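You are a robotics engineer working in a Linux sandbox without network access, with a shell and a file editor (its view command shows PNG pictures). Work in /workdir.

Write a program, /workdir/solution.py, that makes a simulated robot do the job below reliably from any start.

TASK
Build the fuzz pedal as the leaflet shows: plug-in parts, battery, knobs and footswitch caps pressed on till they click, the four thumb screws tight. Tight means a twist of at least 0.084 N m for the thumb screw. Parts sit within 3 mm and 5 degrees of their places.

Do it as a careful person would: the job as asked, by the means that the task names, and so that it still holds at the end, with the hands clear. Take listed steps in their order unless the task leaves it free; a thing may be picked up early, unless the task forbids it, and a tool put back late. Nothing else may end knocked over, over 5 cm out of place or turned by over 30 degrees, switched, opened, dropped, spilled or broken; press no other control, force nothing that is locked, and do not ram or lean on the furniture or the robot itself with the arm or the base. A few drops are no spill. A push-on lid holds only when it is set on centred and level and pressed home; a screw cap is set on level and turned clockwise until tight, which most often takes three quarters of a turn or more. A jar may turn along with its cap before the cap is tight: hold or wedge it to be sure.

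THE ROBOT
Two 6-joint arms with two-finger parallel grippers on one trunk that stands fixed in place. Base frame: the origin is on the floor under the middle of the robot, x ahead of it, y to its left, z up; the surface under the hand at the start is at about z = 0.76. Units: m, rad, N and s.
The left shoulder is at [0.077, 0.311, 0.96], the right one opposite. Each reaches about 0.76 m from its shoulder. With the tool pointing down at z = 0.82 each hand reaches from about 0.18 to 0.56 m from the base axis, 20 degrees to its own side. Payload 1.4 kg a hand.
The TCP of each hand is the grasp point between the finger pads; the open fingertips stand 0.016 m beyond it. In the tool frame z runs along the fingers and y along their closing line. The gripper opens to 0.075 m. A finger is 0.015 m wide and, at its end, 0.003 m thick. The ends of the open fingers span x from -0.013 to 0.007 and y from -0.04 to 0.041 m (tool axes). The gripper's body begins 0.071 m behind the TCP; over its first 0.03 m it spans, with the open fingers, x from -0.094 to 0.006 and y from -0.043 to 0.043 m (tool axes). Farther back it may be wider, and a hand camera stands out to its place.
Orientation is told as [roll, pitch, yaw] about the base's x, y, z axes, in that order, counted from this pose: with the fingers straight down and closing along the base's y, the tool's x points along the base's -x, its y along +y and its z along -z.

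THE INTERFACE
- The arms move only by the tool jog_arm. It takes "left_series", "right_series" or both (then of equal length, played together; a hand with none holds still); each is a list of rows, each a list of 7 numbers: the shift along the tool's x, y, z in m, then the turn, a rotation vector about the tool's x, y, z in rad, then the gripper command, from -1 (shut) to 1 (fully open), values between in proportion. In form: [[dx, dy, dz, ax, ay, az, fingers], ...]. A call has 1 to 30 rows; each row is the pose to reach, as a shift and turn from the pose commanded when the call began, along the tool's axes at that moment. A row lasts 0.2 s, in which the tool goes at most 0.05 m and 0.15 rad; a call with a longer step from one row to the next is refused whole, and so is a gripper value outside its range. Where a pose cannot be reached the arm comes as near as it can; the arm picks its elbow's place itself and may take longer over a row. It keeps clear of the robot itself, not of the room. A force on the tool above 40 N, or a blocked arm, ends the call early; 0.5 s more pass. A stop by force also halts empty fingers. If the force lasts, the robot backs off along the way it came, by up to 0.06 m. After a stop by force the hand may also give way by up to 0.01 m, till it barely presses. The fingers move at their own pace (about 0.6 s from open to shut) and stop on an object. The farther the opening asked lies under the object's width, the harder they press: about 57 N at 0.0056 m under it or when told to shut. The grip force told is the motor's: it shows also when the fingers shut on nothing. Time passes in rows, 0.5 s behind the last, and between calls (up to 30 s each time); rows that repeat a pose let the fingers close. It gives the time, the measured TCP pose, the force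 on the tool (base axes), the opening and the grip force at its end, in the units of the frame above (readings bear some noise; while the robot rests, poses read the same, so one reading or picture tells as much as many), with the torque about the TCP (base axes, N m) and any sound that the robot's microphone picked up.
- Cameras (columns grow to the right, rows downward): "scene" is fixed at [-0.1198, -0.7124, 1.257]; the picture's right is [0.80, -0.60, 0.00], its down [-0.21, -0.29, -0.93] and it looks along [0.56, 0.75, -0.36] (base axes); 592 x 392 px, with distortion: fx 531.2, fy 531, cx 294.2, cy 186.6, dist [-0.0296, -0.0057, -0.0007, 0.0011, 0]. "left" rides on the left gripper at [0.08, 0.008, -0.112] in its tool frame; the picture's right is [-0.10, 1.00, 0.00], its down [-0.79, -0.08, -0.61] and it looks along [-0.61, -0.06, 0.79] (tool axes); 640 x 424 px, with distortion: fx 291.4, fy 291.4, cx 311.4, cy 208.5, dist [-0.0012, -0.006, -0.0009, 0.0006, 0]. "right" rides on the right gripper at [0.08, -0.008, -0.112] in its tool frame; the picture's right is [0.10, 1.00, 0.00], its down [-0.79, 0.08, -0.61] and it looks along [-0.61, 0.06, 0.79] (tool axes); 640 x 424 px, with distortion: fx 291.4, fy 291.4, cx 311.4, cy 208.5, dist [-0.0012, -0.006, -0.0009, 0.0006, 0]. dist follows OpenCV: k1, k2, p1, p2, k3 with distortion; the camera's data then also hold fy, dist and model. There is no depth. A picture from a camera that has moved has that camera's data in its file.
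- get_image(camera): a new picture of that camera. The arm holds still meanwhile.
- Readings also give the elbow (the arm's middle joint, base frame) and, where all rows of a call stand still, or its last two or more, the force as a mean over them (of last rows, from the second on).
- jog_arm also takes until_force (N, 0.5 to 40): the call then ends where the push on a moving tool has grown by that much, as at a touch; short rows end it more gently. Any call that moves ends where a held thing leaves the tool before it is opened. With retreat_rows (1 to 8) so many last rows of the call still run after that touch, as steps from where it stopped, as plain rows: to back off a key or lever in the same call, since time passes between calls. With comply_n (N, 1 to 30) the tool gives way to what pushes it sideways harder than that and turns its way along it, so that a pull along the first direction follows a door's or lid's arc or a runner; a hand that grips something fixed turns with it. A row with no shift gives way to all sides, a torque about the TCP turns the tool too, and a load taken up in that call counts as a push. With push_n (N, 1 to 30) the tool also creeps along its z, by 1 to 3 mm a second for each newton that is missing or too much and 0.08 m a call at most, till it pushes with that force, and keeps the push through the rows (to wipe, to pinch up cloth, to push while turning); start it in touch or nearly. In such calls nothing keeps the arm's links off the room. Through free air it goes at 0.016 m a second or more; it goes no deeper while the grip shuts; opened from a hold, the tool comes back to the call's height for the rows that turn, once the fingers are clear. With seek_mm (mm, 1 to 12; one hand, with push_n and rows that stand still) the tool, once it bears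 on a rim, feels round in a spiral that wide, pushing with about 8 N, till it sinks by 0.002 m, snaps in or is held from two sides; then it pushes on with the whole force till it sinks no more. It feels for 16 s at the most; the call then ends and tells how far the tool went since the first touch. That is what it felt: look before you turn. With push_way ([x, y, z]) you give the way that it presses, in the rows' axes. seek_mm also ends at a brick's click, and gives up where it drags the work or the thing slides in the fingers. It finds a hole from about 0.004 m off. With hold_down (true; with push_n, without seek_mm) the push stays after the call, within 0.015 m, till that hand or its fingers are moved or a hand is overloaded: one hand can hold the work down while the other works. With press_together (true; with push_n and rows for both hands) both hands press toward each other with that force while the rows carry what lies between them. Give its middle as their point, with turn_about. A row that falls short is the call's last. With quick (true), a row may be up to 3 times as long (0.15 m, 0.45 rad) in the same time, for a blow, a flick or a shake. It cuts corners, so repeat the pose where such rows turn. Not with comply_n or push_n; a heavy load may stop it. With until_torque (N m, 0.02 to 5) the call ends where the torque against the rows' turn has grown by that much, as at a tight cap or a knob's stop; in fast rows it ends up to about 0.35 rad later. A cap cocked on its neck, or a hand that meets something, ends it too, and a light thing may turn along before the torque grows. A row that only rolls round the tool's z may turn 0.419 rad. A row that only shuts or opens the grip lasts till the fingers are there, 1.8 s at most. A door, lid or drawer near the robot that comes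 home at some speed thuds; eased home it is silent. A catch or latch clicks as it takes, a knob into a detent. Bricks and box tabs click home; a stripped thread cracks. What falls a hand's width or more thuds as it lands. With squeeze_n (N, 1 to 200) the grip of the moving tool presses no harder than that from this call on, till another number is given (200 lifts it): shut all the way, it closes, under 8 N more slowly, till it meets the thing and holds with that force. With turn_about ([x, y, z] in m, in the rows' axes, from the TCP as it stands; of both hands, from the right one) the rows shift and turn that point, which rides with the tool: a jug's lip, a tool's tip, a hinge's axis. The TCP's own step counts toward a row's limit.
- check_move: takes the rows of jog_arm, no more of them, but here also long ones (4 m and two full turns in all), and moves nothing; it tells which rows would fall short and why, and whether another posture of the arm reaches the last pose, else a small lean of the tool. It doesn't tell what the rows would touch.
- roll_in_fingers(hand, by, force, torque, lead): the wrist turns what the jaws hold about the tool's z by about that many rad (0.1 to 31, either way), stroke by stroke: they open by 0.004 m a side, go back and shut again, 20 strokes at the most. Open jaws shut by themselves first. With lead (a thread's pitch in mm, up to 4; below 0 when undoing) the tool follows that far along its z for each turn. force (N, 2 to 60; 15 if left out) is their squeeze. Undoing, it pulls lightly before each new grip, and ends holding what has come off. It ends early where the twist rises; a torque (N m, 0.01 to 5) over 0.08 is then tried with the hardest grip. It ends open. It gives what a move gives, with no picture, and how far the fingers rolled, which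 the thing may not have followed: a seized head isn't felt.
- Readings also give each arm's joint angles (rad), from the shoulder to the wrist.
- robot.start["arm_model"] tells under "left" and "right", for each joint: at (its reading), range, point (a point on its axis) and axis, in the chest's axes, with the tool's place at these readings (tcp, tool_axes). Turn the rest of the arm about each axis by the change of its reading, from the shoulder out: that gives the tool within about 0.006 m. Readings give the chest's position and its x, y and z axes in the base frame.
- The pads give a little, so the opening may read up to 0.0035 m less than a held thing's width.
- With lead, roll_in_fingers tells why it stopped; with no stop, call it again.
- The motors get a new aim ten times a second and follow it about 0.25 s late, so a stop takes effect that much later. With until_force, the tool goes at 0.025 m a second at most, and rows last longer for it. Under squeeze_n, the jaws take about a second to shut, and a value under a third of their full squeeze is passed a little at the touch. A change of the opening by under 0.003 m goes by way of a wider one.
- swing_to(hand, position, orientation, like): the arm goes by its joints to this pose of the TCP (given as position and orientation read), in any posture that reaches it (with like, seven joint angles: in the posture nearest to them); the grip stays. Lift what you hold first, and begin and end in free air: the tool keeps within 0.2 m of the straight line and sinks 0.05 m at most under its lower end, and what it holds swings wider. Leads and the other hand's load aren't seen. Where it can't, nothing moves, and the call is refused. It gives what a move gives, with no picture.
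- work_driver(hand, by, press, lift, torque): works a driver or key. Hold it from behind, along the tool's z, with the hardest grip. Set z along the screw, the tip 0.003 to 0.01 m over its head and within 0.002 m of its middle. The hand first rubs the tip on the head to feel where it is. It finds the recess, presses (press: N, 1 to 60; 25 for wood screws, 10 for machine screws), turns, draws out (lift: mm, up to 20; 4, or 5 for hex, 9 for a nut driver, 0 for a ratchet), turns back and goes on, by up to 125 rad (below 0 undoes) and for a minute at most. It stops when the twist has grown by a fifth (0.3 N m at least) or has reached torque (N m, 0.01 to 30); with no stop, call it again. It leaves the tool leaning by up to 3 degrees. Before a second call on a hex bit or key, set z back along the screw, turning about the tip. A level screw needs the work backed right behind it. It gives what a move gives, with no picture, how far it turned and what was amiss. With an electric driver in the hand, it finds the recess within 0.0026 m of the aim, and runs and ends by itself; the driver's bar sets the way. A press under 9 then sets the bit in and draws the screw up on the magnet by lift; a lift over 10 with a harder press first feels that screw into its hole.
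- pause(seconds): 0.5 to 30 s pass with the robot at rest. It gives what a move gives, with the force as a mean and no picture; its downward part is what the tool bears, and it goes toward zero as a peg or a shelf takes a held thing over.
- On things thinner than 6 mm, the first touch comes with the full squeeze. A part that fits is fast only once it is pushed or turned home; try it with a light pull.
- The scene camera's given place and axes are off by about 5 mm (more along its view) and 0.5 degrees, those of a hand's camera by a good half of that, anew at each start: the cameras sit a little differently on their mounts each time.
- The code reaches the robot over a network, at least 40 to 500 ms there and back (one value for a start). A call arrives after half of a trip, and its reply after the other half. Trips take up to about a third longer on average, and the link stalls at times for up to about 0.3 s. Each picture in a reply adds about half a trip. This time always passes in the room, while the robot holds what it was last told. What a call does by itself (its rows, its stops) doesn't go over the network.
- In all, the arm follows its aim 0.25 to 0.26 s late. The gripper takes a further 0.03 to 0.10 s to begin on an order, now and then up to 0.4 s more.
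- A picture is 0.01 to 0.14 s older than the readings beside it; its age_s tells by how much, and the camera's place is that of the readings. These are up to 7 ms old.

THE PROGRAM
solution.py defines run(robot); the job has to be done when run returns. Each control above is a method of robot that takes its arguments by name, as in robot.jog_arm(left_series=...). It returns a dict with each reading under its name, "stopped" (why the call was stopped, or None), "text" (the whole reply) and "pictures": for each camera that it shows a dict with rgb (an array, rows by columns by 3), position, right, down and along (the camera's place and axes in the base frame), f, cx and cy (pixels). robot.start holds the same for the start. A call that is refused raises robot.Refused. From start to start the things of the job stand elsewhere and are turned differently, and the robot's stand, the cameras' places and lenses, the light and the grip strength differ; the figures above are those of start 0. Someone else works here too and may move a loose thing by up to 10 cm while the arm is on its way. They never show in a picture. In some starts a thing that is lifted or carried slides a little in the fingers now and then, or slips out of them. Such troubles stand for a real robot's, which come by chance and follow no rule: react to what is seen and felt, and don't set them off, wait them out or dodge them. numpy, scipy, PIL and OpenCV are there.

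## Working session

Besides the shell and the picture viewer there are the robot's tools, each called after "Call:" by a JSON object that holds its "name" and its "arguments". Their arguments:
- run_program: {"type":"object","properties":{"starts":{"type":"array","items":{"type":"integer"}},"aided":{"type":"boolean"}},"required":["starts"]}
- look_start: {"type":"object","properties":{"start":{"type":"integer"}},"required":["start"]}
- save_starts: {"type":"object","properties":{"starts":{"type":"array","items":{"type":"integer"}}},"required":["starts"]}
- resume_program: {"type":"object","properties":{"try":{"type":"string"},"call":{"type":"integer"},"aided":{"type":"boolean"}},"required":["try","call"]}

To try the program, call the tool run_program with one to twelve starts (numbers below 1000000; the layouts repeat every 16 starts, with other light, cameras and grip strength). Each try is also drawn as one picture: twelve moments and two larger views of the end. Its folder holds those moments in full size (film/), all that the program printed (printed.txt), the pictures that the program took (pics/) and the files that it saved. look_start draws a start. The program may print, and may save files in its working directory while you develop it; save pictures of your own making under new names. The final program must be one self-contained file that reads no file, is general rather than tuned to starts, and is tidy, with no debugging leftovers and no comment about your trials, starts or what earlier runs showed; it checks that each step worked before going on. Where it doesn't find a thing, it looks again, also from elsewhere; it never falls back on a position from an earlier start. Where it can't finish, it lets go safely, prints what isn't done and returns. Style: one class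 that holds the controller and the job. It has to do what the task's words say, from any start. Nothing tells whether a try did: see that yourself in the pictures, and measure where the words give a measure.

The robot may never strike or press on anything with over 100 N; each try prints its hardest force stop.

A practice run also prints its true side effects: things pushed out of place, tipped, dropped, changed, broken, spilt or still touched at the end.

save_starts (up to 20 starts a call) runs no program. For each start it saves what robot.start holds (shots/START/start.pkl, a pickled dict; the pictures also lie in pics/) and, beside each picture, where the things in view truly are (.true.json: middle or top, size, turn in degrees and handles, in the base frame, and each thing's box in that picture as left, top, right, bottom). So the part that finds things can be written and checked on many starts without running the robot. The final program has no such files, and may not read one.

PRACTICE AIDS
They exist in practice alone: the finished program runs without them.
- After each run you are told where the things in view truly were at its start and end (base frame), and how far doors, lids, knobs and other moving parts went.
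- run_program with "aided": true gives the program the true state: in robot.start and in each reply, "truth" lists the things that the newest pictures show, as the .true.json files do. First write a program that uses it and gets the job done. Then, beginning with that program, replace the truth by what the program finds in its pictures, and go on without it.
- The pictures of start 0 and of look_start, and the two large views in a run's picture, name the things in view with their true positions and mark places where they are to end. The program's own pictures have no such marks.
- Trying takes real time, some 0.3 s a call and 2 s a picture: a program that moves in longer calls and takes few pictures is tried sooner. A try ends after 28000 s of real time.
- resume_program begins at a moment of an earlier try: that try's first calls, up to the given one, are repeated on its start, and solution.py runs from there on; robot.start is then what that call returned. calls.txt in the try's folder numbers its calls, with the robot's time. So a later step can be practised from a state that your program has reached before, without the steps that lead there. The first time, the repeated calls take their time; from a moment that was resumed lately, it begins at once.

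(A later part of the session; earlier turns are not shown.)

Call:
{"name": "run_program", "arguments": {"starts": [0,3]}}

```text
start 0: the program ran to its end; ended at 148 s after 186 calls; force stops 0; side effects: none; picture: runs/006_start0/film.png
truly, at the start (base frame, m): circuit board middle [0.618, 0.178, 0.817], turned -90.0 degrees; pedal face panel middle [0.589, -0.217, 0.805], turned -93.0 degrees; transistor middle [0.478, 0.139, 0.793], turned -103.0 degrees; transistor middle [0.553, 0.208, 0.793], turned -160.0 degrees; capacitor middle [0.552, 0.09, 0.795], turned -123.0 degrees; capacitor middle [0.589, 0.256, 0.795], turned 116.0 degrees; amplifier chip middle [0.559, 0.134, 0.791], turned 69.0 degrees; relay middle [0.613, 0.101, 0.794], turned 38.0 degrees; pedal battery middle [0.489, 0.194, 0.8], turned 18.0 degrees; thumb screw middle [0.464, -0.138, 0.796], turned 177.0 degrees; thumb screw middle [0.461, -0.186, 0.796], turned 177.0 degrees; thumb screw middle [0.465, -0.253, 0.795], turned 28.0 degrees; thumb screw middle [0.456, -0.282, 0.796], turned 177.0 degrees; pedal knob middle [0.503, -0.14, 0.794], turned -93.0 degrees; pedal knob middle [0.499, -0.212, 0.794], turned -43.0 degrees; pedal knob middle [0.495, -0.284, 0.794], turned 7.0 degrees
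truly, at the end (base frame, m): circuit board middle [0.618, 0.178, 0.817], turned -90.0 degrees; pedal face panel middle [0.589, -0.217, 0.805], turned -93.0 degrees; transistor middle [0.478, 0.139, 0.793], turned -103.0 degrees; capacitor middle [0.552, 0.09, 0.795], turned -123.0 degrees; amplifier chip middle [0.559, 0.134, 0.791], turned 69.0 degrees; relay middle [0.613, 0.101, 0.794], turned 38.0 degrees; pedal battery middle [0.489, 0.194, 0.8], turned 18.0 degrees; thumb screw middle [0.464, -0.138, 0.796], turned 177.0 degrees; thumb screw middle [0.461, -0.186, 0.796], turned 177.0 degrees; thumb screw middle [0.465, -0.253, 0.795], turned 28.0 degrees; thumb screw middle [0.456, -0.282, 0.796], turned 177.0 degrees; pedal knob middle [0.503, -0.14, 0.794], turned -93.0 degrees; pedal knob middle [0.499, -0.212, 0.794], turned -43.0 degrees; pedal knob middle [0.495, -0.284, 0.794], turned 7.0 degrees; footswitch cap middle [0.501, -0.176, 0.791], turned -93.0 degrees; footswitch cap middle [0.497, -0.248, 0.791], turned -93.0 degrees

start 3: the program ran to its end; ended at 175 s after 141 calls; force stops 0; side effects: none; picture: runs/006_start3/film.png
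truly, at the start (base frame, m): circuit board middle [0.618, 0.178, 0.817], turned -90.0 degrees; pedal face panel middle [0.606, -0.218, 0.805], turned -90.0 degrees; transistor middle [0.473, 0.18, 0.793], turned -140.0 degrees; transistor middle [0.538, 0.167, 0.793], turned 104.0 degrees; capacitor middle [0.564, 0.151, 0.795], turned 32.0 degrees; capacitor middle [0.463, 0.101, 0.791], turned -77.0 degrees; amplifier chip middle [0.625, 0.261, 0.791], turned -164.0 degrees; relay middle [0.592, 0.1, 0.794], turned -109.0 degrees; pedal battery middle [0.538, 0.218, 0.795], turned -86.0 degrees; thumb screw middle [0.477, -0.146, 0.796], turned -180.0 degrees; thumb screw middle [0.477, -0.194, 0.796], turned -180.0 degrees; thumb screw middle [0.463, -0.221, 0.795], turned 92.0 degrees; thumb screw middle [0.477, -0.29, 0.796], turned -180.0 degrees; pedal knob middle [0.516, -0.146, 0.794], turned -90.0 degrees; pedal knob middle [0.516, -0.218, 0.794], turned -40.0 degrees; pedal knob middle [0.516, -0.29, 0.794], turned 10.0 degrees
truly, at the end (base frame, m): circuit board middle [0.618, 0.178, 0.817], turned -90.0 degrees; pedal face panel middle [0.606, -0.218, 0.805], turned -90.0 degrees; transistor middle [0.473, 0.18, 0.793], turned -140.0 degrees; transistor middle [0.538, 0.167, 0.793], turned 104.0 degrees; capacitor middle [0.564, 0.151, 0.795], turned 32.0 degrees; capacitor middle [0.463, 0.101, 0.791], turned -77.0 degrees; amplifier chip middle [0.625, 0.261, 0.791], turned -164.0 degrees; relay middle [0.592, 0.1, 0.794], turned -109.0 degrees; pedal battery middle [0.538, 0.218, 0.795], turned -86.0 degrees; thumb screw middle [0.477, -0.146, 0.796], turned -180.0 degrees; thumb screw middle [0.477, -0.194, 0.796], turned -180.0 degrees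; thumb screw middle [0.463, -0.221, 0.795], turned 92.0 degrees; thumb screw middle [0.477, -0.29, 0.796], turned -180.0 degrees; pedal knob middle [0.516, -0.146, 0.794], turned -90.0 degrees; pedal knob middle [0.516, -0.218, 0.794], turned -40.0 degrees; pedal knob middle [0.516, -0.29, 0.794], turned 10.0 degrees
```

```bash
cd /workdir; python3 -c "
import pickle,numpy as np
np.set_printoptions(linewidth=250,suppress=True,precision=1)
D=pickle.load(open('runs/006_start0/D.pkl','rb'))
for j in (4,3,1,2,0):
    d=[x for x in D if x[0]==f'j{j}']; b=d[0][2]
    print('joint',j,'cmd',np.round([(x[1]-b)[j]*1000 for x in d]).astype(int)); print('        got',np.round([(x[3]-b)[j]*1000 for x in d]).astype(int)); print('   others step std',np.std([x[3]-x[2] for x in d],0)*1000,'range',np.ptp([x[3] for x in d],axis=0)*1000)
D=pickle.load(open('runs/006_start3/D.pkl','rb'))
d=[x for x in D if x[0]=='step']; e=np.array([x[6] for x in d])*1000; m=np.array([x[3]-x[2] for x in d])*1000
for j in range(6): print(j,' | '.join(f'{a:.0f}: {m[np.isclose(e[:,j],a),j].mean():.1f}+-{m[np.isclose(e[:,j],a),j].std():.1f}' for a in (-16,-8,-4,-2,-1,0,1,2,4,8,16) if np.isclose(e[:,j],a).any()))
print('centre',np.std([x[3]-x[2] for x in D if x[0]=='centre'],0)*1000, np.std([b[4]-a[4] for a,b in zip(D[::2],D[1::2])],0)*1000)
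print('q read-ik',np.std([x[3]-x[5] for x in D],0)*1000)
"
```

```text
joint 4 cmd [  2   3   5   6   7   8   9  11  12  13  14  15  14  13  12  11   9   8   7   6   5   3   2   1   0  -1  -3  -4  -5  -6  -7  -9 -10 -11 -12 -13]
        got [ 0  0  0  4  4  4  4  4  4  5  5  5  5  5  5  5  5  5  5  3  3  3  3  3  5  3  2  2  1 -4 -2 -2 -2 -1 -6 -6]
   others step std [1.  0.4 0.8 0.8 1.5 0.7] range [ 4.5  2.4  4.1  3.  11.3  2.6]
joint 3 cmd [  3   4   6   8  10  12  13  15  17  19  21  22  21  19  17  15  13  12  10   8   6   4   3   1  -1  -3  -5  -6  -8 -10 -12 -14 -15 -17 -19 -21]
        got [  0   0   8   8   8   8   8  12  11  11  22  19  22  22  23  17  17  17  17  15  15  15   3   4   4   4  -4  -4  -4  -4  -4 -10 -10 -10 -12 -13]
   others step std [0.4 0.7 1.1 3.7 0.3 0.5] range [ 1.9  2.1  4.1 35.4  2.2  2.3]
joint 1 cmd [  3   6   9  12  15  18  21  24  27  30  33  36  33  30  27  24  21  18  15  12   9   6   3   0  -3  -6  -9 -12 -15 -18 -21 -24 -27 -30 -33 -36]
        got [  0   1   1   1   4   9   7  14  13  15  23  23  23  22  23  23  22  22  21  21  22  20  19  16  11   8   7   4   2   0  -3  -9 -10 -12 -17 -22]
   others step std [1.  2.9 1.7 1.7 0.9 0.9] range [ 3.8 45.1  4.   4.9  2.9  2.7]
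joint 2 cmd [  1   3   5   7   9  11  13  15  17  19  21  23  21  19  17  15  13  11   9   7   5   3   1  -1  -3  -5  -7  -9 -11 -13 -15 -17 -19 -21 -23 -25]
        got [  0   7   7  15  15  15  15  16  20  20  22  22  22  21  20  20  20  19  16  18  17   8   8   7   8   3   3  -1  -2  -9 -10 -11 -11 -18 -15 -15]
   others step std [1.2 0.8 3.2 1.4 0.7 0.7] range [ 3.3  3.  39.6 10.9  2.   3.1]
joint 0 cmd [  4   5   6   7   9  10  11  12  13  15  16  17  16  15  13  12  11  10   9   7   6   5   4   3   1   0  -1  -2  -3  -5  -6  -7  -8  -9 -11 -12]
        got [ 3  4  4  4  4  5  5  8  8  9  9 11 11 11 10 10 10 10  8  8  7  6  6  6  6  3  3  0  0  0 -2 -2 -3 -6 -6 -6]
   others step std [1.3 0.5 1.1 0.9 0.6 0.9] range [17.4  1.9  5.6  3.6  2.1  2.9]
0 -16: -18.3+-1.2 | -8: -7.4+-1.3 | -4: -4.7+-1.0 | -2: -5.0+-0.3 | -1: -2.9+-0.3 | 0: 0.2+-1.2 | 1: 3.0+-0.7 | 2: 3.9+-1.1 | 4: 6.9+-1.7 | 8: 10.4+-1.7 | 16: 18.9+-1.7
1 -16: -10.4+-2.4 | -8: -3.4+-0.8 | -4: -1.7+-1.7 | -2: -0.6+-1.3 | -1: -0.3+-0.4 | 0: -0.1+-0.9 | 1: 3.4+-2.7 | 2: 4.8+-1.8 | 4: 5.9+-1.9 | 8: 8.1+-4.0 | 16: 18.5+-1.6
2 -16: -12.5+-5.9 | -8: -10.0+-5.5 | -4: -4.0+-4.0 | -2: -7.7+-4.2 | -1: -4.4+-5.5 | 0: 0.3+-2.5 | 1: 4.9+-5.7 | 2: 4.4+-2.8 | 4: 0.6+-1.2 | 8: 7.9+-4.7 | 16: 16.5+-3.3
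3 -16: -13.3+-3.2 | -8: -11.9+-3.6 | -4: -7.0+-5.4 | -2: -6.8+-4.6 | -1: -5.7+-4.0 | 0: 1.8+-2.0 | 1: 3.4+-3.5 | 2: 10.8+-0.0 | 4: 4.7+-2.3 | 8: 8.6+-3.0 | 16: 16.0+-3.7
4 -16: -14.5+-2.1 | -8: -9.0+-1.7 | -4: -3.6+-0.5 | -2: -4.7+-0.9 | -1: -3.2+-1.5 | 0: 0.2+-0.8 | 1: 2.8+-0.9 | 2: 4.8+-2.1 | 4: 5.3+-0.9 | 8: 7.7+-1.3 | 16: 15.9+-1.5
5 -16: -13.2+-1.4 | -8: -5.8+-1.9 | -4: -3.2+-2.1 | -2: -1.3+-0.8 | -1: -0.2+-1.3 | 0: 0.0+-1.2 | 1: 2.8+-3.2 | 2: 4.1+-3.1 | 4: 5.0+-2.4 | 8: 9.6+-2.2 | 16: 16.2+-0.0
centre [1.4 1.2 1.8 1.8 1.3 0.9] [0.4 0.5 0.5]
q read-ik [0.6 0.9 1.2 1.3 0.9 0.8]
```

```bash
cd /workdir; python3 - <<'EOF'
import sys;sys.path.insert(0,'dev')
from kin import *
from cam import *
import pickle
L=pickle.load(open('runs/005_start15/log.pkl','rb'))
g=lambda im:(255*(im[::-1,::-1,::-1]/255.)**0.55).astype(np.uint8)
def crop(im,x0,y0,x1,y1,s):
    o=cv2.resize(g(im)[y0:y1,x0:x1],None,fx=s,fy=s,interpolation=cv2.INTER_CUBIC)
    for x in range((x0//20+1)*20,x1,20): cv2.putText(o,str(x),(int((x-x0+.5)*s)-10,18),0,0.35,(0,255,255)); cv2.line(o,(int((x-x0+.5)*s),0),(int((x-x0+.5)*s),7),(0,255,255))
    for y in range((y0//20+1)*20,y1,20): cv2.putText(o,str(y),(8,int((y-y0+.5)*s)+4),0,0.35,(0,255,255)); cv2.line(o,(0,int((y-y0+.5)*s)),(7,int((y-y0+.5)*s)),(0,255,255))
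    return o
a=crop(L[34][2]['pictures']['right']['rgb'],110,70,610,290,3)
b=crop(L[38][2]['pictures']['right']['rgb'],220,90,440,270,3)
c=crop(L[5][2]['pictures']['left']['rgb'],230,120,370,255,4)
W=1500
cv2.imwrite('v/a.png',np.vstack([a,np.pad(np.hstack([b,c]),((0,0),(0,W-b.shape[1]-c.shape[1]),(0,0)))]))
for i in (34,38):
    p=L[i][2]['pictures']['right'];l=L[i][3];R=rpy2R(l['right_orientation']);print(R.T@(p['position']-l['right_position']),(R.T@Rc(p)).T.round(4),l['right_width'])
EOF
```

```text
[ 0.08016406 -0.00853375 -0.11060284] [[ 0.0984  0.9952 -0.0011]
 [-0.7876  0.0773 -0.6112]
 [-0.6082  0.0612  0.7914]] 0.0749
[ 0.08000354 -0.00823338 -0.11221254] [[ 9.690e-02  9.953e-01 -2.000e-04]
 [-7.867e-01  7.640e-02 -6.125e-01]
 [-6.096e-01  5.940e-02  7.904e-01]] 0.0
```

View /workdir/v/a.png

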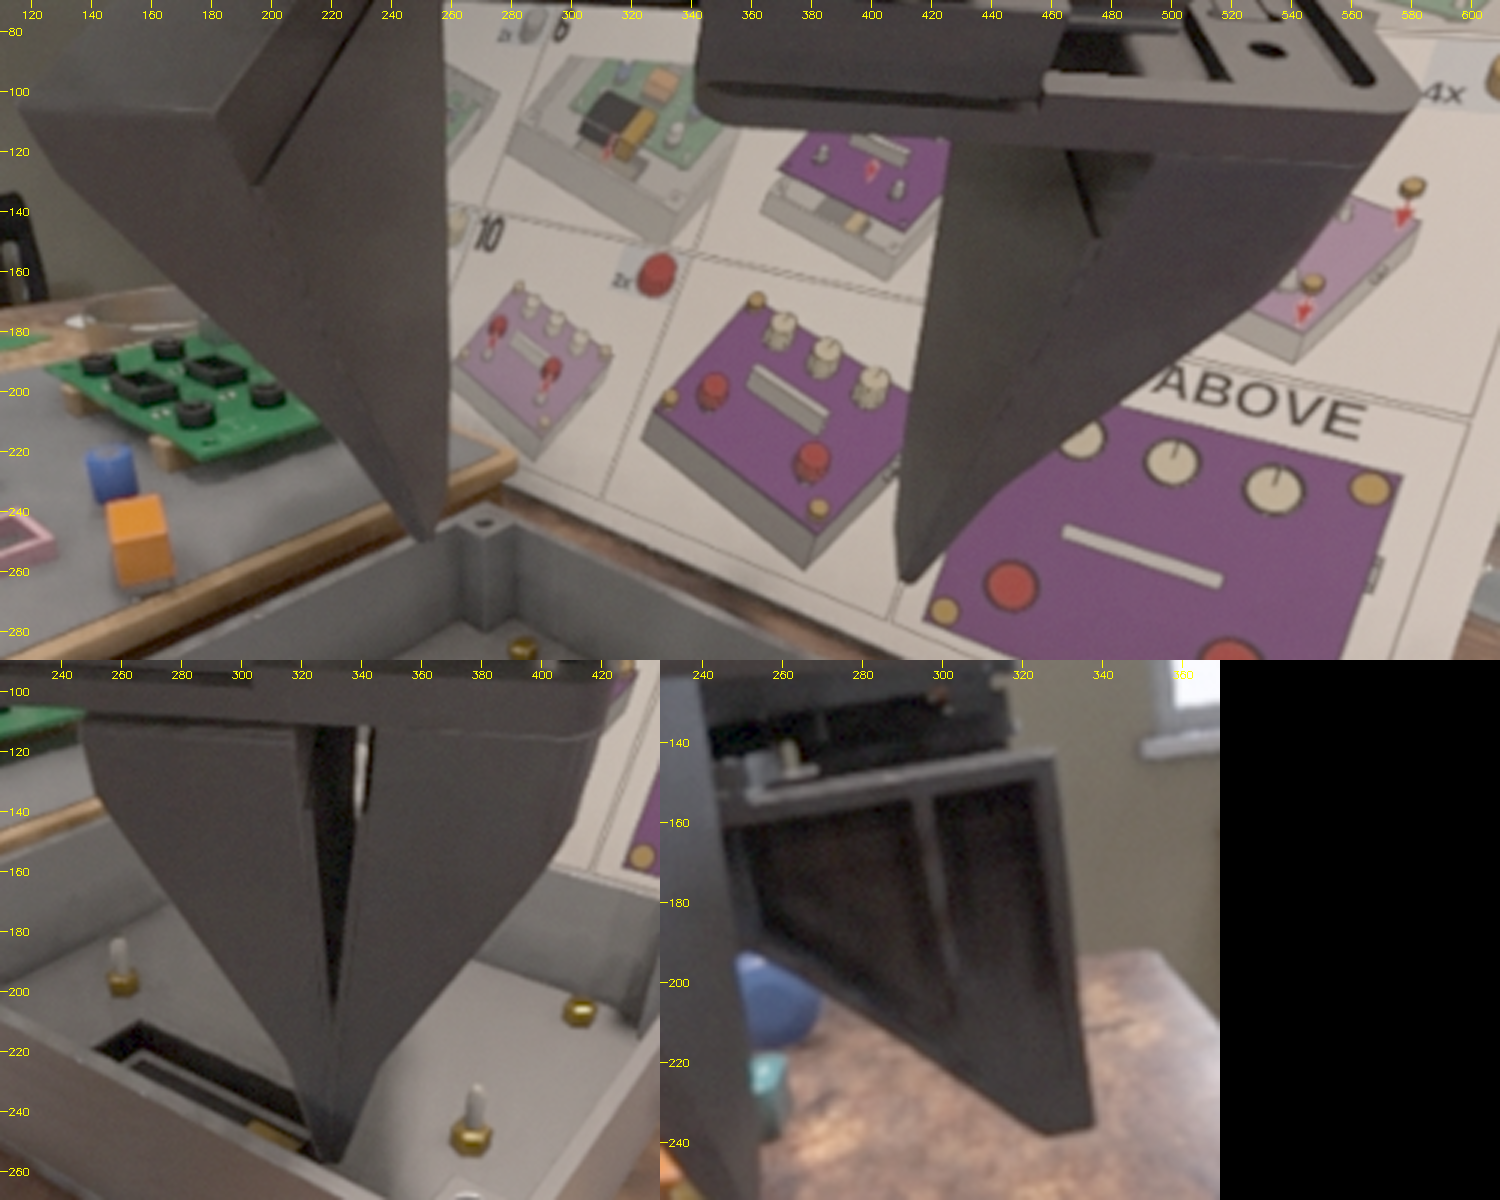

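```bash
cd /workdir; mkdir -p src; cat > src/a_geom.py <<'EOF'
import itertools
from types import SimpleNamespace as Record

import cv2
import numpy as np
from scipy.spatial import ConvexHull
from scipy.spatial.transform import Rotation

MM = 0.001
DEG = np.pi / 180
UP = np.array([0.0, 0.0, 1.0])
TOOL_DOWN = np.diag([-1.0, 1.0, -1.0])


# ---------------------------------------------------------------- geometry

def turn(vector):
    return cv2.Rodrigues(np.asarray(vector, float))[0]


def turn_of(matrix):
    return Rotation.from_matrix(matrix).as_rotvec()


def about_z(angle):
    return turn([0, 0, angle])


def unit(vector):
    return vector / (np.linalg.norm(vector, axis=-1, keepdims=True) + 1e-12)


def wrap(angle, period=2 * np.pi):
    return (angle + period / 2) % period - period / 2


def frame(position=(0, 0, 0), rotation=np.eye(3)):
    pose = np.eye(4)
    pose[:3, :3], pose[:3, 3] = rotation, position
    return pose


def inverse(pose):
    return frame(-pose[:3, :3].T @ pose[:3, 3], pose[:3, :3].T)


def apply(pose, points):
    return np.asarray(points) @ pose[:3, :3].T + pose[:3, 3]


def nudged(pose, step):
    """The pose shifted by step[:3] and turned about its own origin by step[3:]."""
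    return frame(pose[:3, 3] + step[:3], turn(step[3:]) @ pose[:3, :3])


def step_between(start, end):
    return np.r_[end[:3, 3] - start[:3, 3], turn_of(end[:3, :3] @ start[:3, :3].T)]


def yaw_of(pose):
    return np.arctan2(pose[1, 0], pose[0, 0])


def tilt_of(pose):
    return np.arccos(np.clip(pose[2, 2], -1, 1))


def carried(lever, axes=np.eye(3)):
    """How a shift and turn, given along the axes, moves a frame that rides at the lever's end."""
    x, y, z = lever
    jacobian = np.zeros((6, 6))
    jacobian[:3, :3] = jacobian[3:, 3:] = axes
    jacobian[:3, 3:] = np.array([[0, z, -y], [-z, 0, x], [y, -x, 0]]) @ axes
    return jacobian


# ---------------------------------------------------------------- shapes
# A shape is made of convex solids, which hide things, and of marks: points on its edges,
# each with its direction and, on the flank of a cylinder, the signed radius. Sizes in mm.

def line(start, end, spacing=3.0):
    start, end = np.array(start, float), np.array(end, float)
    count = int(np.clip(np.linalg.norm(end - start) / spacing + 0.37, 2, 14))
    return [Record(marks=[[*(start + (end - start) * (k + 1) / (count + 1)), *unit(end - start), 0]
                          for k in range(count)])]


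def path(*corners):
    return sum((line(a, b) for a, b in zip(corners, corners[1:])), [])


def rect(x, y, half_x, half_y, z):
    return path(*[(x + a * half_x, y + b * half_y, z)
                  for a, b in ((1, 1), (-1, 1), (-1, -1), (1, -1), (1, 1))])


def circle(x, y, radius, z):
    angles = np.linspace(0, 2 * np.pi, 10 if radius < 3.7 else 18, endpoint=False)
    return [Record(marks=[[x + radius * np.cos(a), y + radius * np.sin(a), z, -np.sin(a), np.cos(a), 0, 0]
                          for a in angles])]


def solid(corners, colour="grey"):
    return [Record(corners=np.array(corners, float), colour=colour)]


def block(x, y, half_x, half_y, low, high, colour="grey"):
    return solid(list(itertools.product((x - half_x, x + half_x), (y - half_y, y + half_y), (low, high))), colour)


def box(x, y, half_x, half_y, low, high, colour="grey", foot=True):
    parts = block(x, y, half_x, half_y, low, high, colour) + rect(x, y, half_x, half_y, high)
    if high - low > 2.7:
        for a, b in itertools.product((x - half_x, x + half_x), (y - half_y, y + half_y)):
            parts += line((a, b, low), (a, b, high), 2.0)
    return parts + (rect(x, y, half_x, half_y, low) if foot else [])


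def cylinder(x, y, radius, low, high, colour="grey", foot=True, top_radius=None):
    top_radius = top_radius or radius
    angles = np.linspace(0, 2 * np.pi, 12, endpoint=False)
    corners = [(x + r * np.cos(a), y + r * np.sin(a), z) for r, z in ((radius, low), (top_radius, high)) for a in angles]
    flanks = [[x, y, low + (high - low) * share, 0, 0, 1, side * (radius + (top_radius - radius) * share)]
              for share in np.linspace(0, 1, 5 if high - low < 7.3 else 7)[1:-1] for side in (-1, 1)]
    return (solid(corners, colour) + [Record(marks=flanks)] + circle(x, y, top_radius, high)
            + (circle(x, y, radius, low) if foot else []))


def make_shape(parts):
    marks = np.array([mark for part in parts for mark in getattr(part, "marks", [])], float).reshape(-1, 7)
    solids = [part for part in parts if hasattr(part, "corners")]
    planes = np.zeros((len(solids), 14, 4))
    planes[:, :, 3] = -1
    for index, part in enumerate(solids):
        faces = np.unique(ConvexHull(part.corners * MM).equations.round(7) + 0.0, axis=0)[:14]
        planes[index, :len(faces)] = faces
    corners = [part.corners * MM for part in solids]
    every = np.vstack(corners)
    return Record(points=marks[:, :3] * MM, ways=marks[:, 3:6], radii=marks[:, 6] * MM, planes=planes,
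                  corners=corners, colours=[part.colour for part in solids], low=every.min(0), high=every.max(0),
                  middle=(every.min(0) + every.max(0)) / 2, reach=np.linalg.norm(np.ptp(every, axis=0)) / 2)


def outline_points(shape, eye):
    """The shape's marks as seen from the eye (in the shape's frame)."""
    sight = shape.points - eye
    return shape.points + unit(np.c_[-sight[:, 1], sight[:, 0], 0 * sight[:, 0]]) * shape.radii[:, None]


def hidden_by(shape, points, eye, shrink=0.15 * MM):
    """Which of the points the shape's solids hide from the eye (all in the shape's frame)."""
    sight = eye - points
    share = np.clip(((shape.middle - points) * sight).sum(1) / (sight * sight).sum(1), 0, 1)
    near = np.linalg.norm(points + share[:, None] * sight - shape.middle, axis=1) < shape.reach
    hidden = np.zeros(len(points), bool)
    if near.any():
        normals = shape.planes[:, :, :3].reshape(-1, 3).T.astype(np.float32)
        height = points[near].astype(np.float32) @ normals + (shape.planes[:, :, 3].ravel() + shrink).astype(np.float32)
        rate = sight[near].astype(np.float32) @ normals + np.float32(1e-9)
        cut = -height / rate
        size = (near.sum(), *shape.planes.shape[:2])
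        enter = np.where(rate < 0, cut, 0).reshape(size).max(2)
        leave = np.where(rate >= 0, cut, 1).reshape(size).min(2)
        hidden[near] = (enter < leave).any(1)
    return hidden


def clearance(shape, points):
    """About how far each point (in the shape's frame) lies outside the shape."""
    heights = np.asarray(points) @ shape.planes[:, :, :3].reshape(-1, 3).T + shape.planes[:, :, 3].ravel()
    return heights.reshape(len(points), *shape.planes.shape[:2]).max(2).min(1)


# ---------------------------------------------------------------- pictures

def make_view(picture, hand):
    """A picture without lens distortion, with the camera's pose as it was read."""
    matrix = np.array([[picture["f"], 0, picture["cx"]], [0, picture.get("fy", picture["f"]), picture["cy"]], [0, 0, 1]])
    rgb = cv2.undistort(np.ascontiguousarray(picture["rgb"]), matrix, np.array(picture.get("dist", [0.0] * 5), float))
    axes = Rotation.from_matrix(np.array([picture["right"], picture["down"], picture["along"]]).T).as_matrix()
    pose = frame(picture["position"], axes)
    return Record(hand=hand, rgb=cv2.GaussianBlur(rgb.astype(np.float32), (0, 0), 0.6), focal=np.diag(matrix)[:2],
                  centre=matrix[:2, 2], read=pose, pose=pose, size=np.array(rgb.shape[1::-1]))


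def project(view, points):
    local = (np.asarray(points) - view.pose[:3, 3]) @ view.pose[:3, :3]
    return local[..., :2] / np.maximum(local[..., 2:], 1e-3) * view.focal + view.centre


def sight_line(view, pixels):
    flat = (np.asarray(pixels, float) - view.centre) / view.focal
    return unit(np.concatenate([flat, np.ones_like(flat[..., :1])], -1) @ view.pose[:3, :3].T)


def on_level(view, pixels, height):
    way = sight_line(view, pixels)
    return view.pose[:3, 3] + way * (height - view.pose[2, 3]) / np.minimum(way[..., 2:], -1e-3)


def inside(view, pixels, margin=4):
    return ((pixels > margin) & (pixels < view.size - 1 - margin)).all(-1)


def sample(image, pixels):
    """The image's values at the pixels, which come as an array of rows by columns by 2."""
    return cv2.remap(image, np.ascontiguousarray(pixels, np.float32), None, cv2.INTER_LINEAR,
                     borderMode=cv2.BORDER_REPLICATE)


def seen_marks(view, shape, pose, blockers=(), own=True):
    """The shape's marks in sight: their index, place, pixel and the edge's normal in the picture."""
    eye = view.pose[:3, 3]
    local_eye = apply(inverse(pose), eye)
    local = outline_points(shape, local_eye)
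    points = apply(pose, local)
    pixels = project(view, points)
    along = project(view, points + shape.ways @ pose[:3, :3].T * MM) - pixels
    depth = (points - eye) @ view.pose[:3, 2]
    index = np.nonzero(inside(view, pixels) & (depth > 0.02)
                       & (np.linalg.norm(along, axis=1) * depth > 0.2 * MM * view.focal[0]))[0]
    if own:
        index = index[~hidden_by(shape, local[index], local_eye)]
    for other, other_pose, margin in blockers:
        back = inverse(other_pose)
        index = index[~hidden_by(other, apply(back, points[index]), apply(back, eye), -margin)]
    return Record(index=index, points=points[index], pixels=pixels[index], normals=unit(along[index, ::-1] * [1, -1]))


def edge_profiles(view, pixels, normals, reach):
    """Strength of the colour change across each mark, in half pixels from -reach to reach."""
    steps = np.arange(-2 * reach - 1, 2 * reach + 2) / 2
    spots = pixels[:, None] + steps[None, :, None] * normals[:, None]
    side = normals[:, None, ::-1] * [1, -1]
    colours = (sample(view.rgb, spots) + sample(view.rgb, spots + side) + sample(view.rgb, spots - side)) / 3
    change = np.linalg.norm(colours[:, 2:] - colours[:, :-2], axis=2)
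    return change / np.sqrt(colours.mean(axis=(1, 2))[:, None] + 15)


def edge_peaks(profiles, floor=0.45):
    """Where the profiles peak (pixels along the normal) and how surely that is an edge."""
    before, here, after = profiles[:, :-2], profiles[:, 1:-1], profiles[:, 2:]
    peak = (here > before) & (here >= after) & (here > floor)
    fine = np.where(peak, (before - after) / np.minimum(2 * (before + after - 2 * here), -1e-6), 0)
    places = (np.arange(here.shape[1]) - (here.shape[1] - 1) / 2 + fine) / 2
    return places, np.where(peak, here / (here + 1.0), 0)


def nearest_edges(places, sureness, expected, spread):
    """For each mark the edge that best fits the expected offset: its offset and its weight."""
    merit = sureness * np.exp(-0.5 * ((places - expected[:, None]) / spread) ** 2)
    best = merit.argmax(1)
    rows = np.arange(len(best))
    return places[rows, best], merit[rows, best]


def mark_jacobian(view, marks, origin):
    """Pixels that each mark moves along its normal per shift and turn (about origin) of its shape."""
    local = (marks.points - view.pose[:3, 3]) @ view.pose[:3, :3]
    flat = marks.normals * view.focal / local[:, 2:]
    push = np.c_[flat, -(flat * local[:, :2]).sum(1) / local[:, 2]] @ view.pose[:3, :3].T
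    return np.c_[push, np.cross(marks.points - origin, push)]
EOF
cat > dev/shapefit.py <<'EOF'
import sys,pickle
sys.path[:0]=['/workdir/dev','/workdir/src']
from a_geom import *
from sfm import gripmask
np.set_printoptions(linewidth=200,suppress=True,precision=2)
def load(s,scale):
    out=[]
    for p in pickle.load(open(f'/workdir/dev/views{s}.pkl','rb')):
        v=make_view(p,p['side']); c=np.array([0.55,0,0.76]); v.pose=v.pose.copy(); v.pose[:3,3]=(v.pose[:3,3]-c)/scale+(0.55,0,0.758)
        v.mask=gripmask(p['side']); v.src=p; out.append(v)
    return out
def draw(v,items,scale=3,box=None,pad=15,gam=0.8):
    ms=[seen_marks(v,s,T,[(s2,T2,0) for s2,T2 in items if s2 is not s]) for s,T in items]
    px=np.vstack([m.pixels for m in ms]); nn=np.vstack([m.normals for m in ms])
    if box is None: box=np.r_[np.maximum(px.min(0)-pad,0),np.minimum(px.max(0)+pad,v.size)].astype(int)
    x0,y0,x1,y1=box
    im=(255*(np.clip(v.rgb[y0:y1,x0:x1,::-1],0,255)/255)**gam).astype(np.uint8); im=cv2.resize(im,None,fx=scale,fy=scale,interpolation=cv2.INTER_CUBIC)
    for p,n in zip(px,nn):
        c=(p-(x0,y0)+0.5)*scale-0.5; t=n[::-1]*[1,-1]*1.5
        cv2.line(im,tuple(((c-t)*16).astype(int)),tuple(((c+t)*16).astype(int)),(0,255,255),1,cv2.LINE_AA,4)
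    return im[::-1,::-1].copy()
def tile(ims,cols,out='/workdir/v/a.png'):
    rows=[]
    for i in range(0,len(ims),cols):
        r=ims[i:i+cols];H=max(x.shape[0] for x in r); rows.append(np.hstack([np.pad(x,((0,H-x.shape[0]),(0,2),(0,0))) for x in r]))
    W=max(r.shape[1] for r in rows); cv2.imwrite(out,np.vstack([np.pad(r,((0,2),(0,W-r.shape[1]),(0,0))) for r in rows]))
def fit(build,par,inst,fixed=(),spreads=(3,3,2,2,1.5,1,1,0.8,0.7,0.7),tilt=0.004,per_view=True,verbose=True):
    """inst: list of [views,pose]; fits shape parameters and poses"""
    keys=[k for k in par if k not in fixed]; p0=dict(par); nk=len(keys); T0=[i[1].copy() for i in inst]
    for sp in spreads:
        S=make_shape(build(**par)); dS=[make_shape(build(**{**par,k:par[k]+0.003})) for k in keys]
        n=nk+6*len(inst); H=np.zeros((n,n)); g=np.zeros(n); ws=[];rs=[]
        for ii,(views,T) in enumerate(inst):
            for v in views:
                if np.linalg.norm(v.pose[:3,3]-T[:3,3])>0.3: continue
                m=seen_marks(v,S,T)
                if len(m.index)<10: continue
                ok=v.mask[m.pixels[:,1].astype(int),m.pixels[:,0].astype(int)]>0
                if ok.sum()<10: continue
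                off,w=nearest_edges(*edge_peaks(edge_profiles(v,m.pixels,m.normals,int(3*sp+1))),np.zeros(len(ok)),sp); w=w*ok
                Jp=mark_jacobian(v,m,T[:3,3]); J=np.zeros((len(ok),n)); J[:,nk+6*ii:nk+6*ii+6]=Jp
                e=apply(inverse(T),v.pose[:3,3])
                for a,d in enumerate(dS): J[:,a]=((apply(T,outline_points(d,e)[m.index])-m.points)*Jp[:,:3]).sum(1)/0.003
                Hv=J.T@(J*w[:,None]); gv=J.T@(w*off)
                if per_view:
                    B=J.T@(Jp*w[:,None]); C=np.linalg.inv(Jp.T@(Jp*w[:,None])+np.diag([1/0.0002**2]*3+[1/0.001**2]*3)*0.25)
                    Hv-=B@C@B.T; gv-=B@C@(Jp.T@(w*off))
                H+=Hv;g+=gv; ws+=list(w[ok]); rs+=list(off[w>0.2])
            s=slice(nk+6*ii,nk+6*ii+6); pw=0.25/np.array([0.05,0.05,0.003,tilt,tilt,0.05])**2; H[s,s]+=np.diag(pw); g[s]-=pw*step_between(T0[ii],T)
        H[:nk,:nk]+=np.eye(nk)*0.2; g[:nk]-=0.2*np.array([par[k]-p0[k] for k in keys])
        dx=np.linalg.solve(H,g)
        for a,k in enumerate(keys): par[k]+=dx[a]
        for ii,i in enumerate(inst): i[1]=nudged(i[1],dx[nk+6*ii:nk+6*ii+6])
    if verbose:
        print({k:round(float(v),2) for k,v in par.items()},'w',np.mean(ws).round(2),'rms',np.std(rs).round(2))
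        for _,T in inst[:4]: print('  ',T[:3,3]*1000,turn_of(T[:3,:3])/DEG)
    return make_shape(build(**par))
EOF
cat > dev/f1.py <<'EOF'
from shapefit import *
V=load(15,1.015)
def board(hx,hy,holex,holey,holer,sy,sx1,sx2,sr,si,sh,rx,ry,rix,riy,rh,px,py,ph,pw,shr,shh):
    p=box(0,0,hx,hy,-1.6,0,'green',foot=False)
    for s in(-1,1):
        p+=circle(holex,s*holey,holer,0)
        for x in(sx1,sx2): p+=cylinder(x,s*sy,sr,0,sh,'black')+circle(x,s*sy,si,sh)
    for x in(sx1,sx2): p+=box(x,0,rx,ry,0,rh,'black')+rect(x,0,rix,riy,rh)
    for y in(-py,0,py): p+=box(px,y,pw,pw,0,ph)+cylinder(px,y,shr,ph,shh,foot=False)
    return p
par=dict(hx=33,hy=52,holex=-26,holey=46,holer=2.3,sy=32,sx1=1,sx2=-21,sr=5.3,si=3.4,sh=5.5,rx=6,ry=10.5,rix=4,riy=8.5,rh=5.5,px=23,py=36,ph=10,pw=5,shr=3,shh=40)
I=[[V,frame((0.55+0.0636/1.015,0.181/1.015,0.7974))]]
B=fit(board,par,I,fixed=('hy',)); a=draw(V[4],[(B,I[0][1])],3)
def panel(hx,hy,cx,cy,cr,px,py,pr,bx,bt,bl,bh,fx,fy,fr,fh,nr,nh):
    p=box(0,0,hx,hy,-2,0,'purple',foot=False)+box(bx,0,bt,bl,0,bh)
    for s in(-1,1):
        p+=circle(cx,s*cy,cr,0)+circle(-cx,s*cy,cr,0)+cylinder(fx,s*fy,fr,nh,fh,foot=False)+cylinder(fx,s*fy,nr,0,nh)
    for y in(-py,0,py): p+=circle(px,y,pr,0)
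    return p
par=dict(hx=59,hy=72.5,cx=51,cy=64.5,cr=2.6,px=41,py=36,pr=4.3,bx=1,bt=2.5,bl=28,bh=21,fx=-29,fy=43,fr=4.5,fh=16,nr=7,nh=2.5)
I=[[V,frame((0.55+0.0515/1.015,-0.219/1.015,0.799))]]
P=fit(panel,par,I,fixed=('hy',)); b=draw(V[20],[(P,I[0][1])],2)
def encl(hx,hy,H,t,cx,cy,cr,po,fl,s1,s2,sy,sr,sh,pr,ph,bx,bhx,bhy,bt,bh):
    p=rect(0,0,hx,hy,H)+rect(0,0,hx,hy,0)+block(0,0,hx,hy,0,fl)
    for s in(-1,1):
        p+=block(s*(hx-t/2),0,t/2,hy,0,H)+block(0,s*(hy-t/2),hx,t/2,0,H)
        for z in (H,fl): p+=line((s*(hx-t),-hy+po,z),(s*(hx-t),hy-po,z))+line((-hx+po,s*(hy-t),z),(hx-po,s*(hy-t),z))
        for u in(-1,1):
            p+=line((s*hx,u*hy,0),(s*hx,u*hy,H))+circle(s*cx,u*cy,cr,H)+block(s*(hx-po/2),u*(hy-po/2),po/2,po/2,0,H)
            p+=path((s*(hx-t),u*(hy-po),H),(s*(hx-po),u*(hy-po),H),(s*(hx-po),u*(hy-t),H))+line((s*(hx-po),u*(hy-po),fl),(s*(hx-po),u*(hy-po),H))
        for x in(s1,s2): p+=cylinder(x,s*sy,sr,fl,sh,'brass')
        p+=cylinder(s1,s*sy,pr,sh,ph,foot=False)
        p+=block(bx+s*(bhx-bt/2),0,bt/2,bhy,fl,bh,'black')+block(bx,s*(bhy-bt/2),bhx,bt/2,fl,bh,'black')
    p+=rect(bx,0,bhx,bhy,bh)+rect(bx,0,bhx,bhy,fl)+rect(bx,0,bhx-bt,bhy-bt,fl)
    return p
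par=dict(hx=59,hy=72.5,H=32,t=2.5,cx=51,cy=64.5,cr=2.5,po=13,fl=2.5,s1=-8,s2=46,sy=46,sr=3.2,sh=7,pr=1.6,ph=16,bx=-39,bhx=16,bhy=28,bt=2,bh=9)
I=[[V,frame((0.56,-0.0182,0.758))]]
E=fit(encl,par,I,fixed=('hy',)); tile([a,b,draw(V[28],[(E,I[0][1])],2.5),draw(V[27],[(E,I[0][1])],2.5)],2)
EOF
cd dev; python3 f1.py
```

```text
{'hx': 32.95, 'hy': 52.0, 'holex': -25.37, 'holey': 46.8, 'holer': 1.11, 'sy': 30.96, 'sx1': 0.76, 'sx2': -22.12, 'sr': 5.46, 'si': 5.16, 'sh': 5.49, 'rx': 5.93, 'ry': 10.3, 'rix': 4.21, 'riy': 8.6, 'rh': 5.56, 'px': 22.66, 'py': 35.97, 'ph': 10.89, 'pw': 5.71, 'shr': 2.9, 'shh': 39.09} w 0.42 rms 0.5
   [612.75 178.22 795.17] [-0.03  0.09 -0.23]
{'hx': 58.99, 'hy': 72.5, 'cx': 50.89, 'cy': 64.43, 'cr': 2.5, 'px': 40.84, 'py': 35.91, 'pr': 4.39, 'bx': 0.03, 'bt': 1.15, 'bl': 29.75, 'bh': 23.04, 'fx': -28.6, 'fy': 42.65, 'fr': 4.44, 'fh': 15.02, 'nr': 6.76, 'nh': 0.8} w 0.45 rms 0.52
   [ 600.45 -215.88  797.97] [ 0.17 -0.02 -0.02]
{'hx': 58.76, 'hy': 72.5, 'H': 32.79, 't': 2.96, 'cx': 50.77, 'cy': 64.49, 'cr': 2.2, 'po': 12.83, 'fl': 3.08, 's1': -7.18, 's2': 46.36, 'sy': 46.3, 'sr': 3.15, 'sh': 6.5, 'pr': 0.69, 'ph': 15.65, 'bx': -36.44, 'bhx': 16.25, 'bhy': 28.13, 'bt': 4.86, 'bh': 7.9} w 0.44 rms 0.49
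   [558.23 -18.24 760.02] [-0.17 -0.13 -0.22]
```

View /workdir/v/a.png

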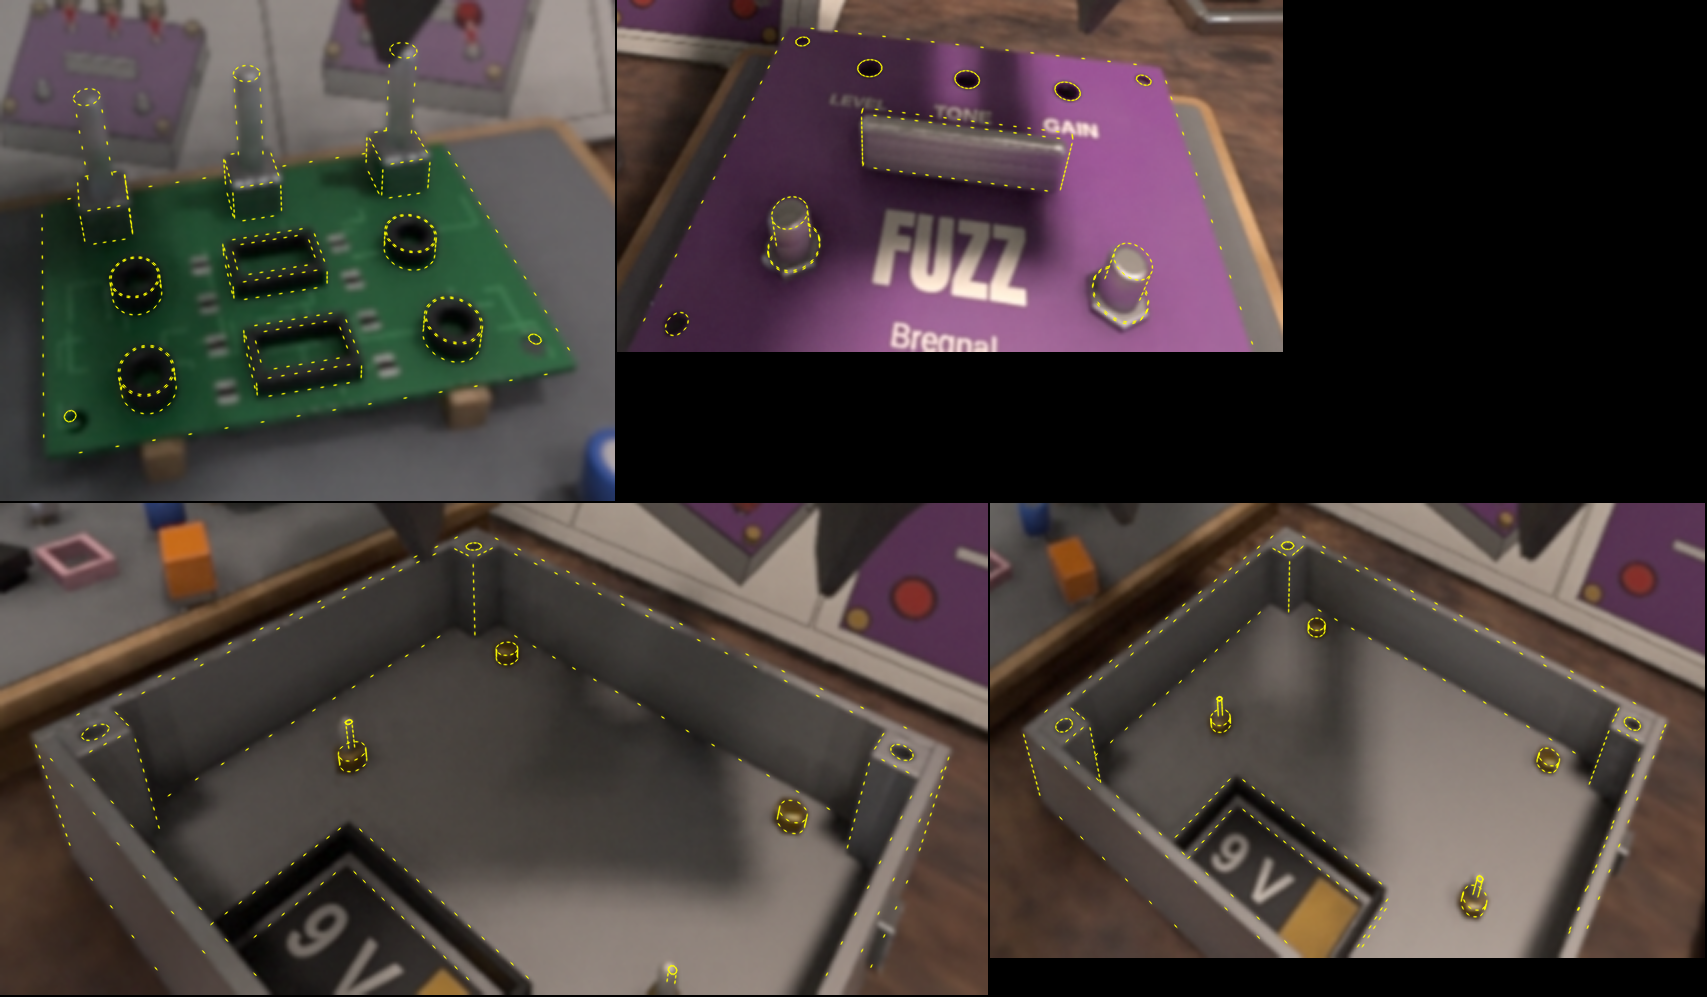

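```bash
cd /workdir
cd dev; sed -i 's/+(0.55,0,0.758)/+(0.55,0,0.760)/' shapefit.py; cat > f2.py <<'EOF'
from shapefit import *
import json
V=load(15,1.015)
exec(open('f1.py').read().split('par=')[0].split('V=load(15,1.015)')[1])
par=dict(hx=33,hy=52,holex=-26.2,holey=46.2,holer=2.2,sy=31,sx1=0.8,sx2=-22.1,sr=5.5,si=3.4,sh=5.5,rx=6,ry=10.3,rix=4.2,riy=8.6,rh=5.5,px=22.6,py=36,ph=11,pw=5.7,shr=3,shh=40)
I=[[V,frame((0.61275,0.17822,0.7972),about_z(-0.004))]]
B=fit(board,par,I,fixed=('hy','holer'),spreads=(1,0.8,0.7,0.7,0.6,0.6)); TB=I[0][1]
G=TB@inverse(frame((0.618,0.178,0.7976)))
def mine(p): return apply(G,p)
def best(p,n=4):
    sc=[]
    for v in V:
        px=project(v,p); ok=inside(v,px,20) and v.mask[int(px[1]),int(px[0])]>0 and (p-v.pose[:3,3])@v.pose[:3,2]>0.03
        sc.append(np.linalg.norm(p-v.pose[:3,3]) if ok else 9)
    return [V[i] for i in np.argsort(sc)[:n]]
ims=[]
def show(S,T,n=2,sc=7):
    for v in best(apply(T,S.middle),n): ims.append(draw(v,[(S,T)],sc,pad=6,gam=0.7))
sp=(3,2,2,1.5,1,1,0.8,0.7,0.7)
def rnd(r,h,pr,ph): return cylinder(0,0,r,ph,h)+cylinder(0,0,pr,0,ph)
def rec(a,b,h,pa,pb,ph): return box(0,0,a,b,ph,h)+box(0,0,pa,pb,0,ph)
print('cap'); par=dict(r=5.5,h=18,pr=3,ph=5); I=[[V,frame(mine((0.564,0.131,0.786)))]]; S=fit(rnd,par,I,fixed=('h',),spreads=sp,tilt=1e-4); show(S,I[0][1],1)
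for y in (-131,49):
  R=about_z((y+90)*DEG)@turn([0,np.pi/2,0])
print('tr'); par=dict(r=4.8,h=14,pr=3,ph=5); I=[[V,frame(mine((0.542,0.169,0.786)))]]; S=fit(rnd,par,I,fixed=('h',),spreads=sp,tilt=1e-4); show(S,I[0][1])
print('relay'); par=dict(a=10,b=5.5,h=17,pa=8,pb=3.7,ph=5); I=[[V,frame(mine((0.554,0.095,0.786)),about_z(-111*DEG))]]; S=fit(rec,par,I,fixed=('h',),spreads=sp,tilt=1e-4); show(S,I[0][1],1,6)
print('chip'); par=dict(a=10,b=5.5,h=11,pa=8,pb=3.7,ph=5); I=[[V,frame(mine((0.52,0.139,0.786)),about_z(-66*DEG))]]; S=fit(rec,par,I,fixed=('h',),spreads=sp,tilt=1e-4); show(S,I[0][1],1,6)
def bat(a,a2,g,b,h): return box((a2-a)/2,0,(a+a2)/2,b,0,h)+path((g,b,0),(g,b,h),(g,-b,h),(g,-b,0))
print('bat'); par=dict(a=24.3,a2=21,g=10,b=13,h=17); I=[[V,frame(mine((0.538,0.218,0.786)),about_z(-86*DEG))]]; S=fit(bat,par,I,fixed=('h','a'),spreads=sp,tilt=1e-4); show(S,I[0][1],1,3)
def knob(r,r2,h): return cylinder(0,0,r,0,h,top_radius=r2)
print('knob'); par=dict(r=10,r2=9,h=17); I=[[V,frame(mine((0.516,y,0.786)))] for y in(-0.146,-0.218,-0.29)]; S=fit(knob,par,I,spreads=sp,tilt=1e-4); show(S,I[1][1],1,5)
print('fcap'); par=dict(r=11,r2=10,h=11); I=[[V,frame(mine((0.516,y,0.786)))] for y in(-0.182,-0.254)]; S=fit(knob,par,I,spreads=sp,tilt=1e-4); show(S,I[1][1],1,5)
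print('screw'); par=dict(r=6.5,h=18,pr=2,ph=10); I=[[V,frame(mine((0.476,-0.208,0.786)))]]; S=fit(rnd,par,I,fixed=('h',),spreads=sp,tilt=1e-4); show(S,I[0][1],1,6)
for p in [(0.512,0.196,0.791),(0.476,-0.2,0.791),(0.489,0.177,0.793)]:
  for v in best(mine(p),2):
    c=project(v,mine(p)).astype(int); ims.append(draw(v,[(S,I[0][1])],5,box=(max(c[0]-30,0),max(c[1]-30,0),c[0]+30,c[1]+30),gam=0.7))
tile(ims,5)
EOF
python3 f2.py
```

```text
{'hx': 32.8, 'hy': 52.0, 'holex': -26.64, 'holey': 45.9, 'holer': 2.2, 'sy': 30.95, 'sx1': 0.65, 'sx2': -22.3, 'sr': 5.47, 'si': 2.83, 'sh': 5.42, 'rx': 5.96, 'ry': 10.32, 'rix': 4.65, 'riy': 8.69, 'rh': 5.21, 'px': 22.57, 'py': 35.98, 'ph': 10.84, 'pw': 5.71, 'shr': 2.91, 'shh': 39.06} w 0.41 rms 0.42
   [612.87 178.2  797.2 ] [-0.03  0.1  -0.17]
cap
{'r': 5.2, 'h': 18.0, 'pr': 3.1, 'ph': 5.84} w 0.43 rms 0.43
   [559.1  131.57 785.75] [ 0.   -0.    0.53]
tr
{'r': 4.9, 'h': 14.0, 'pr': 2.46, 'ph': 5.53} w 0.4 rms 0.55
   [537.09 169.46 785.34] [0.   0.   0.23]
relay
{'a': 9.85, 'b': 5.4, 'h': 17.0, 'pa': 8.21, 'pb': 3.33, 'ph': 5.81} w 0.51 rms 0.39
   [549.11  95.69 785.41] [   0.    -0.  -111.1]
chip
{'a': 9.7, 'b': 5.26, 'h': 11.0, 'pa': 7.78, 'pb': 4.1, 'ph': 5.41} w 0.48 rms 0.42
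   [515.33 139.58 785.54] [  0.    -0.   -65.69]
bat
{'a': 24.3, 'a2': 20.38, 'g': 9.4, 'b': 12.48, 'h': 17.0} w 0.4 rms 0.55
   [533.35 217.07 785.76] [  0.     0.   -86.35]
knob
{'r': 10.45, 'r2': 8.83, 'h': 15.65} w 0.58 rms 0.41
   [ 510.5  -143.77  787.12] [-0.    0.   -0.88]
   [ 510.34 -215.21  787.2 ] [-0.    0.   -0.17]
   [ 510.45 -286.84  786.68] [ 0.   -0.   -0.21]
fcap
{'r': 11.45, 'r2': 9.47, 'h': 10.51} w 0.52 rms 0.45
   [ 510.56 -179.49  786.27] [-0.    0.   -1.85]
   [ 510.32 -250.93  786.39] [-0.    0.   -2.08]
screw
{'r': 5.9, 'h': 18.0, 'pr': 2.0, 'ph': 8.45} w 0.6 rms 0.4
   [ 470.74 -205.05  785.63] [ 0.   -0.    0.34]
```

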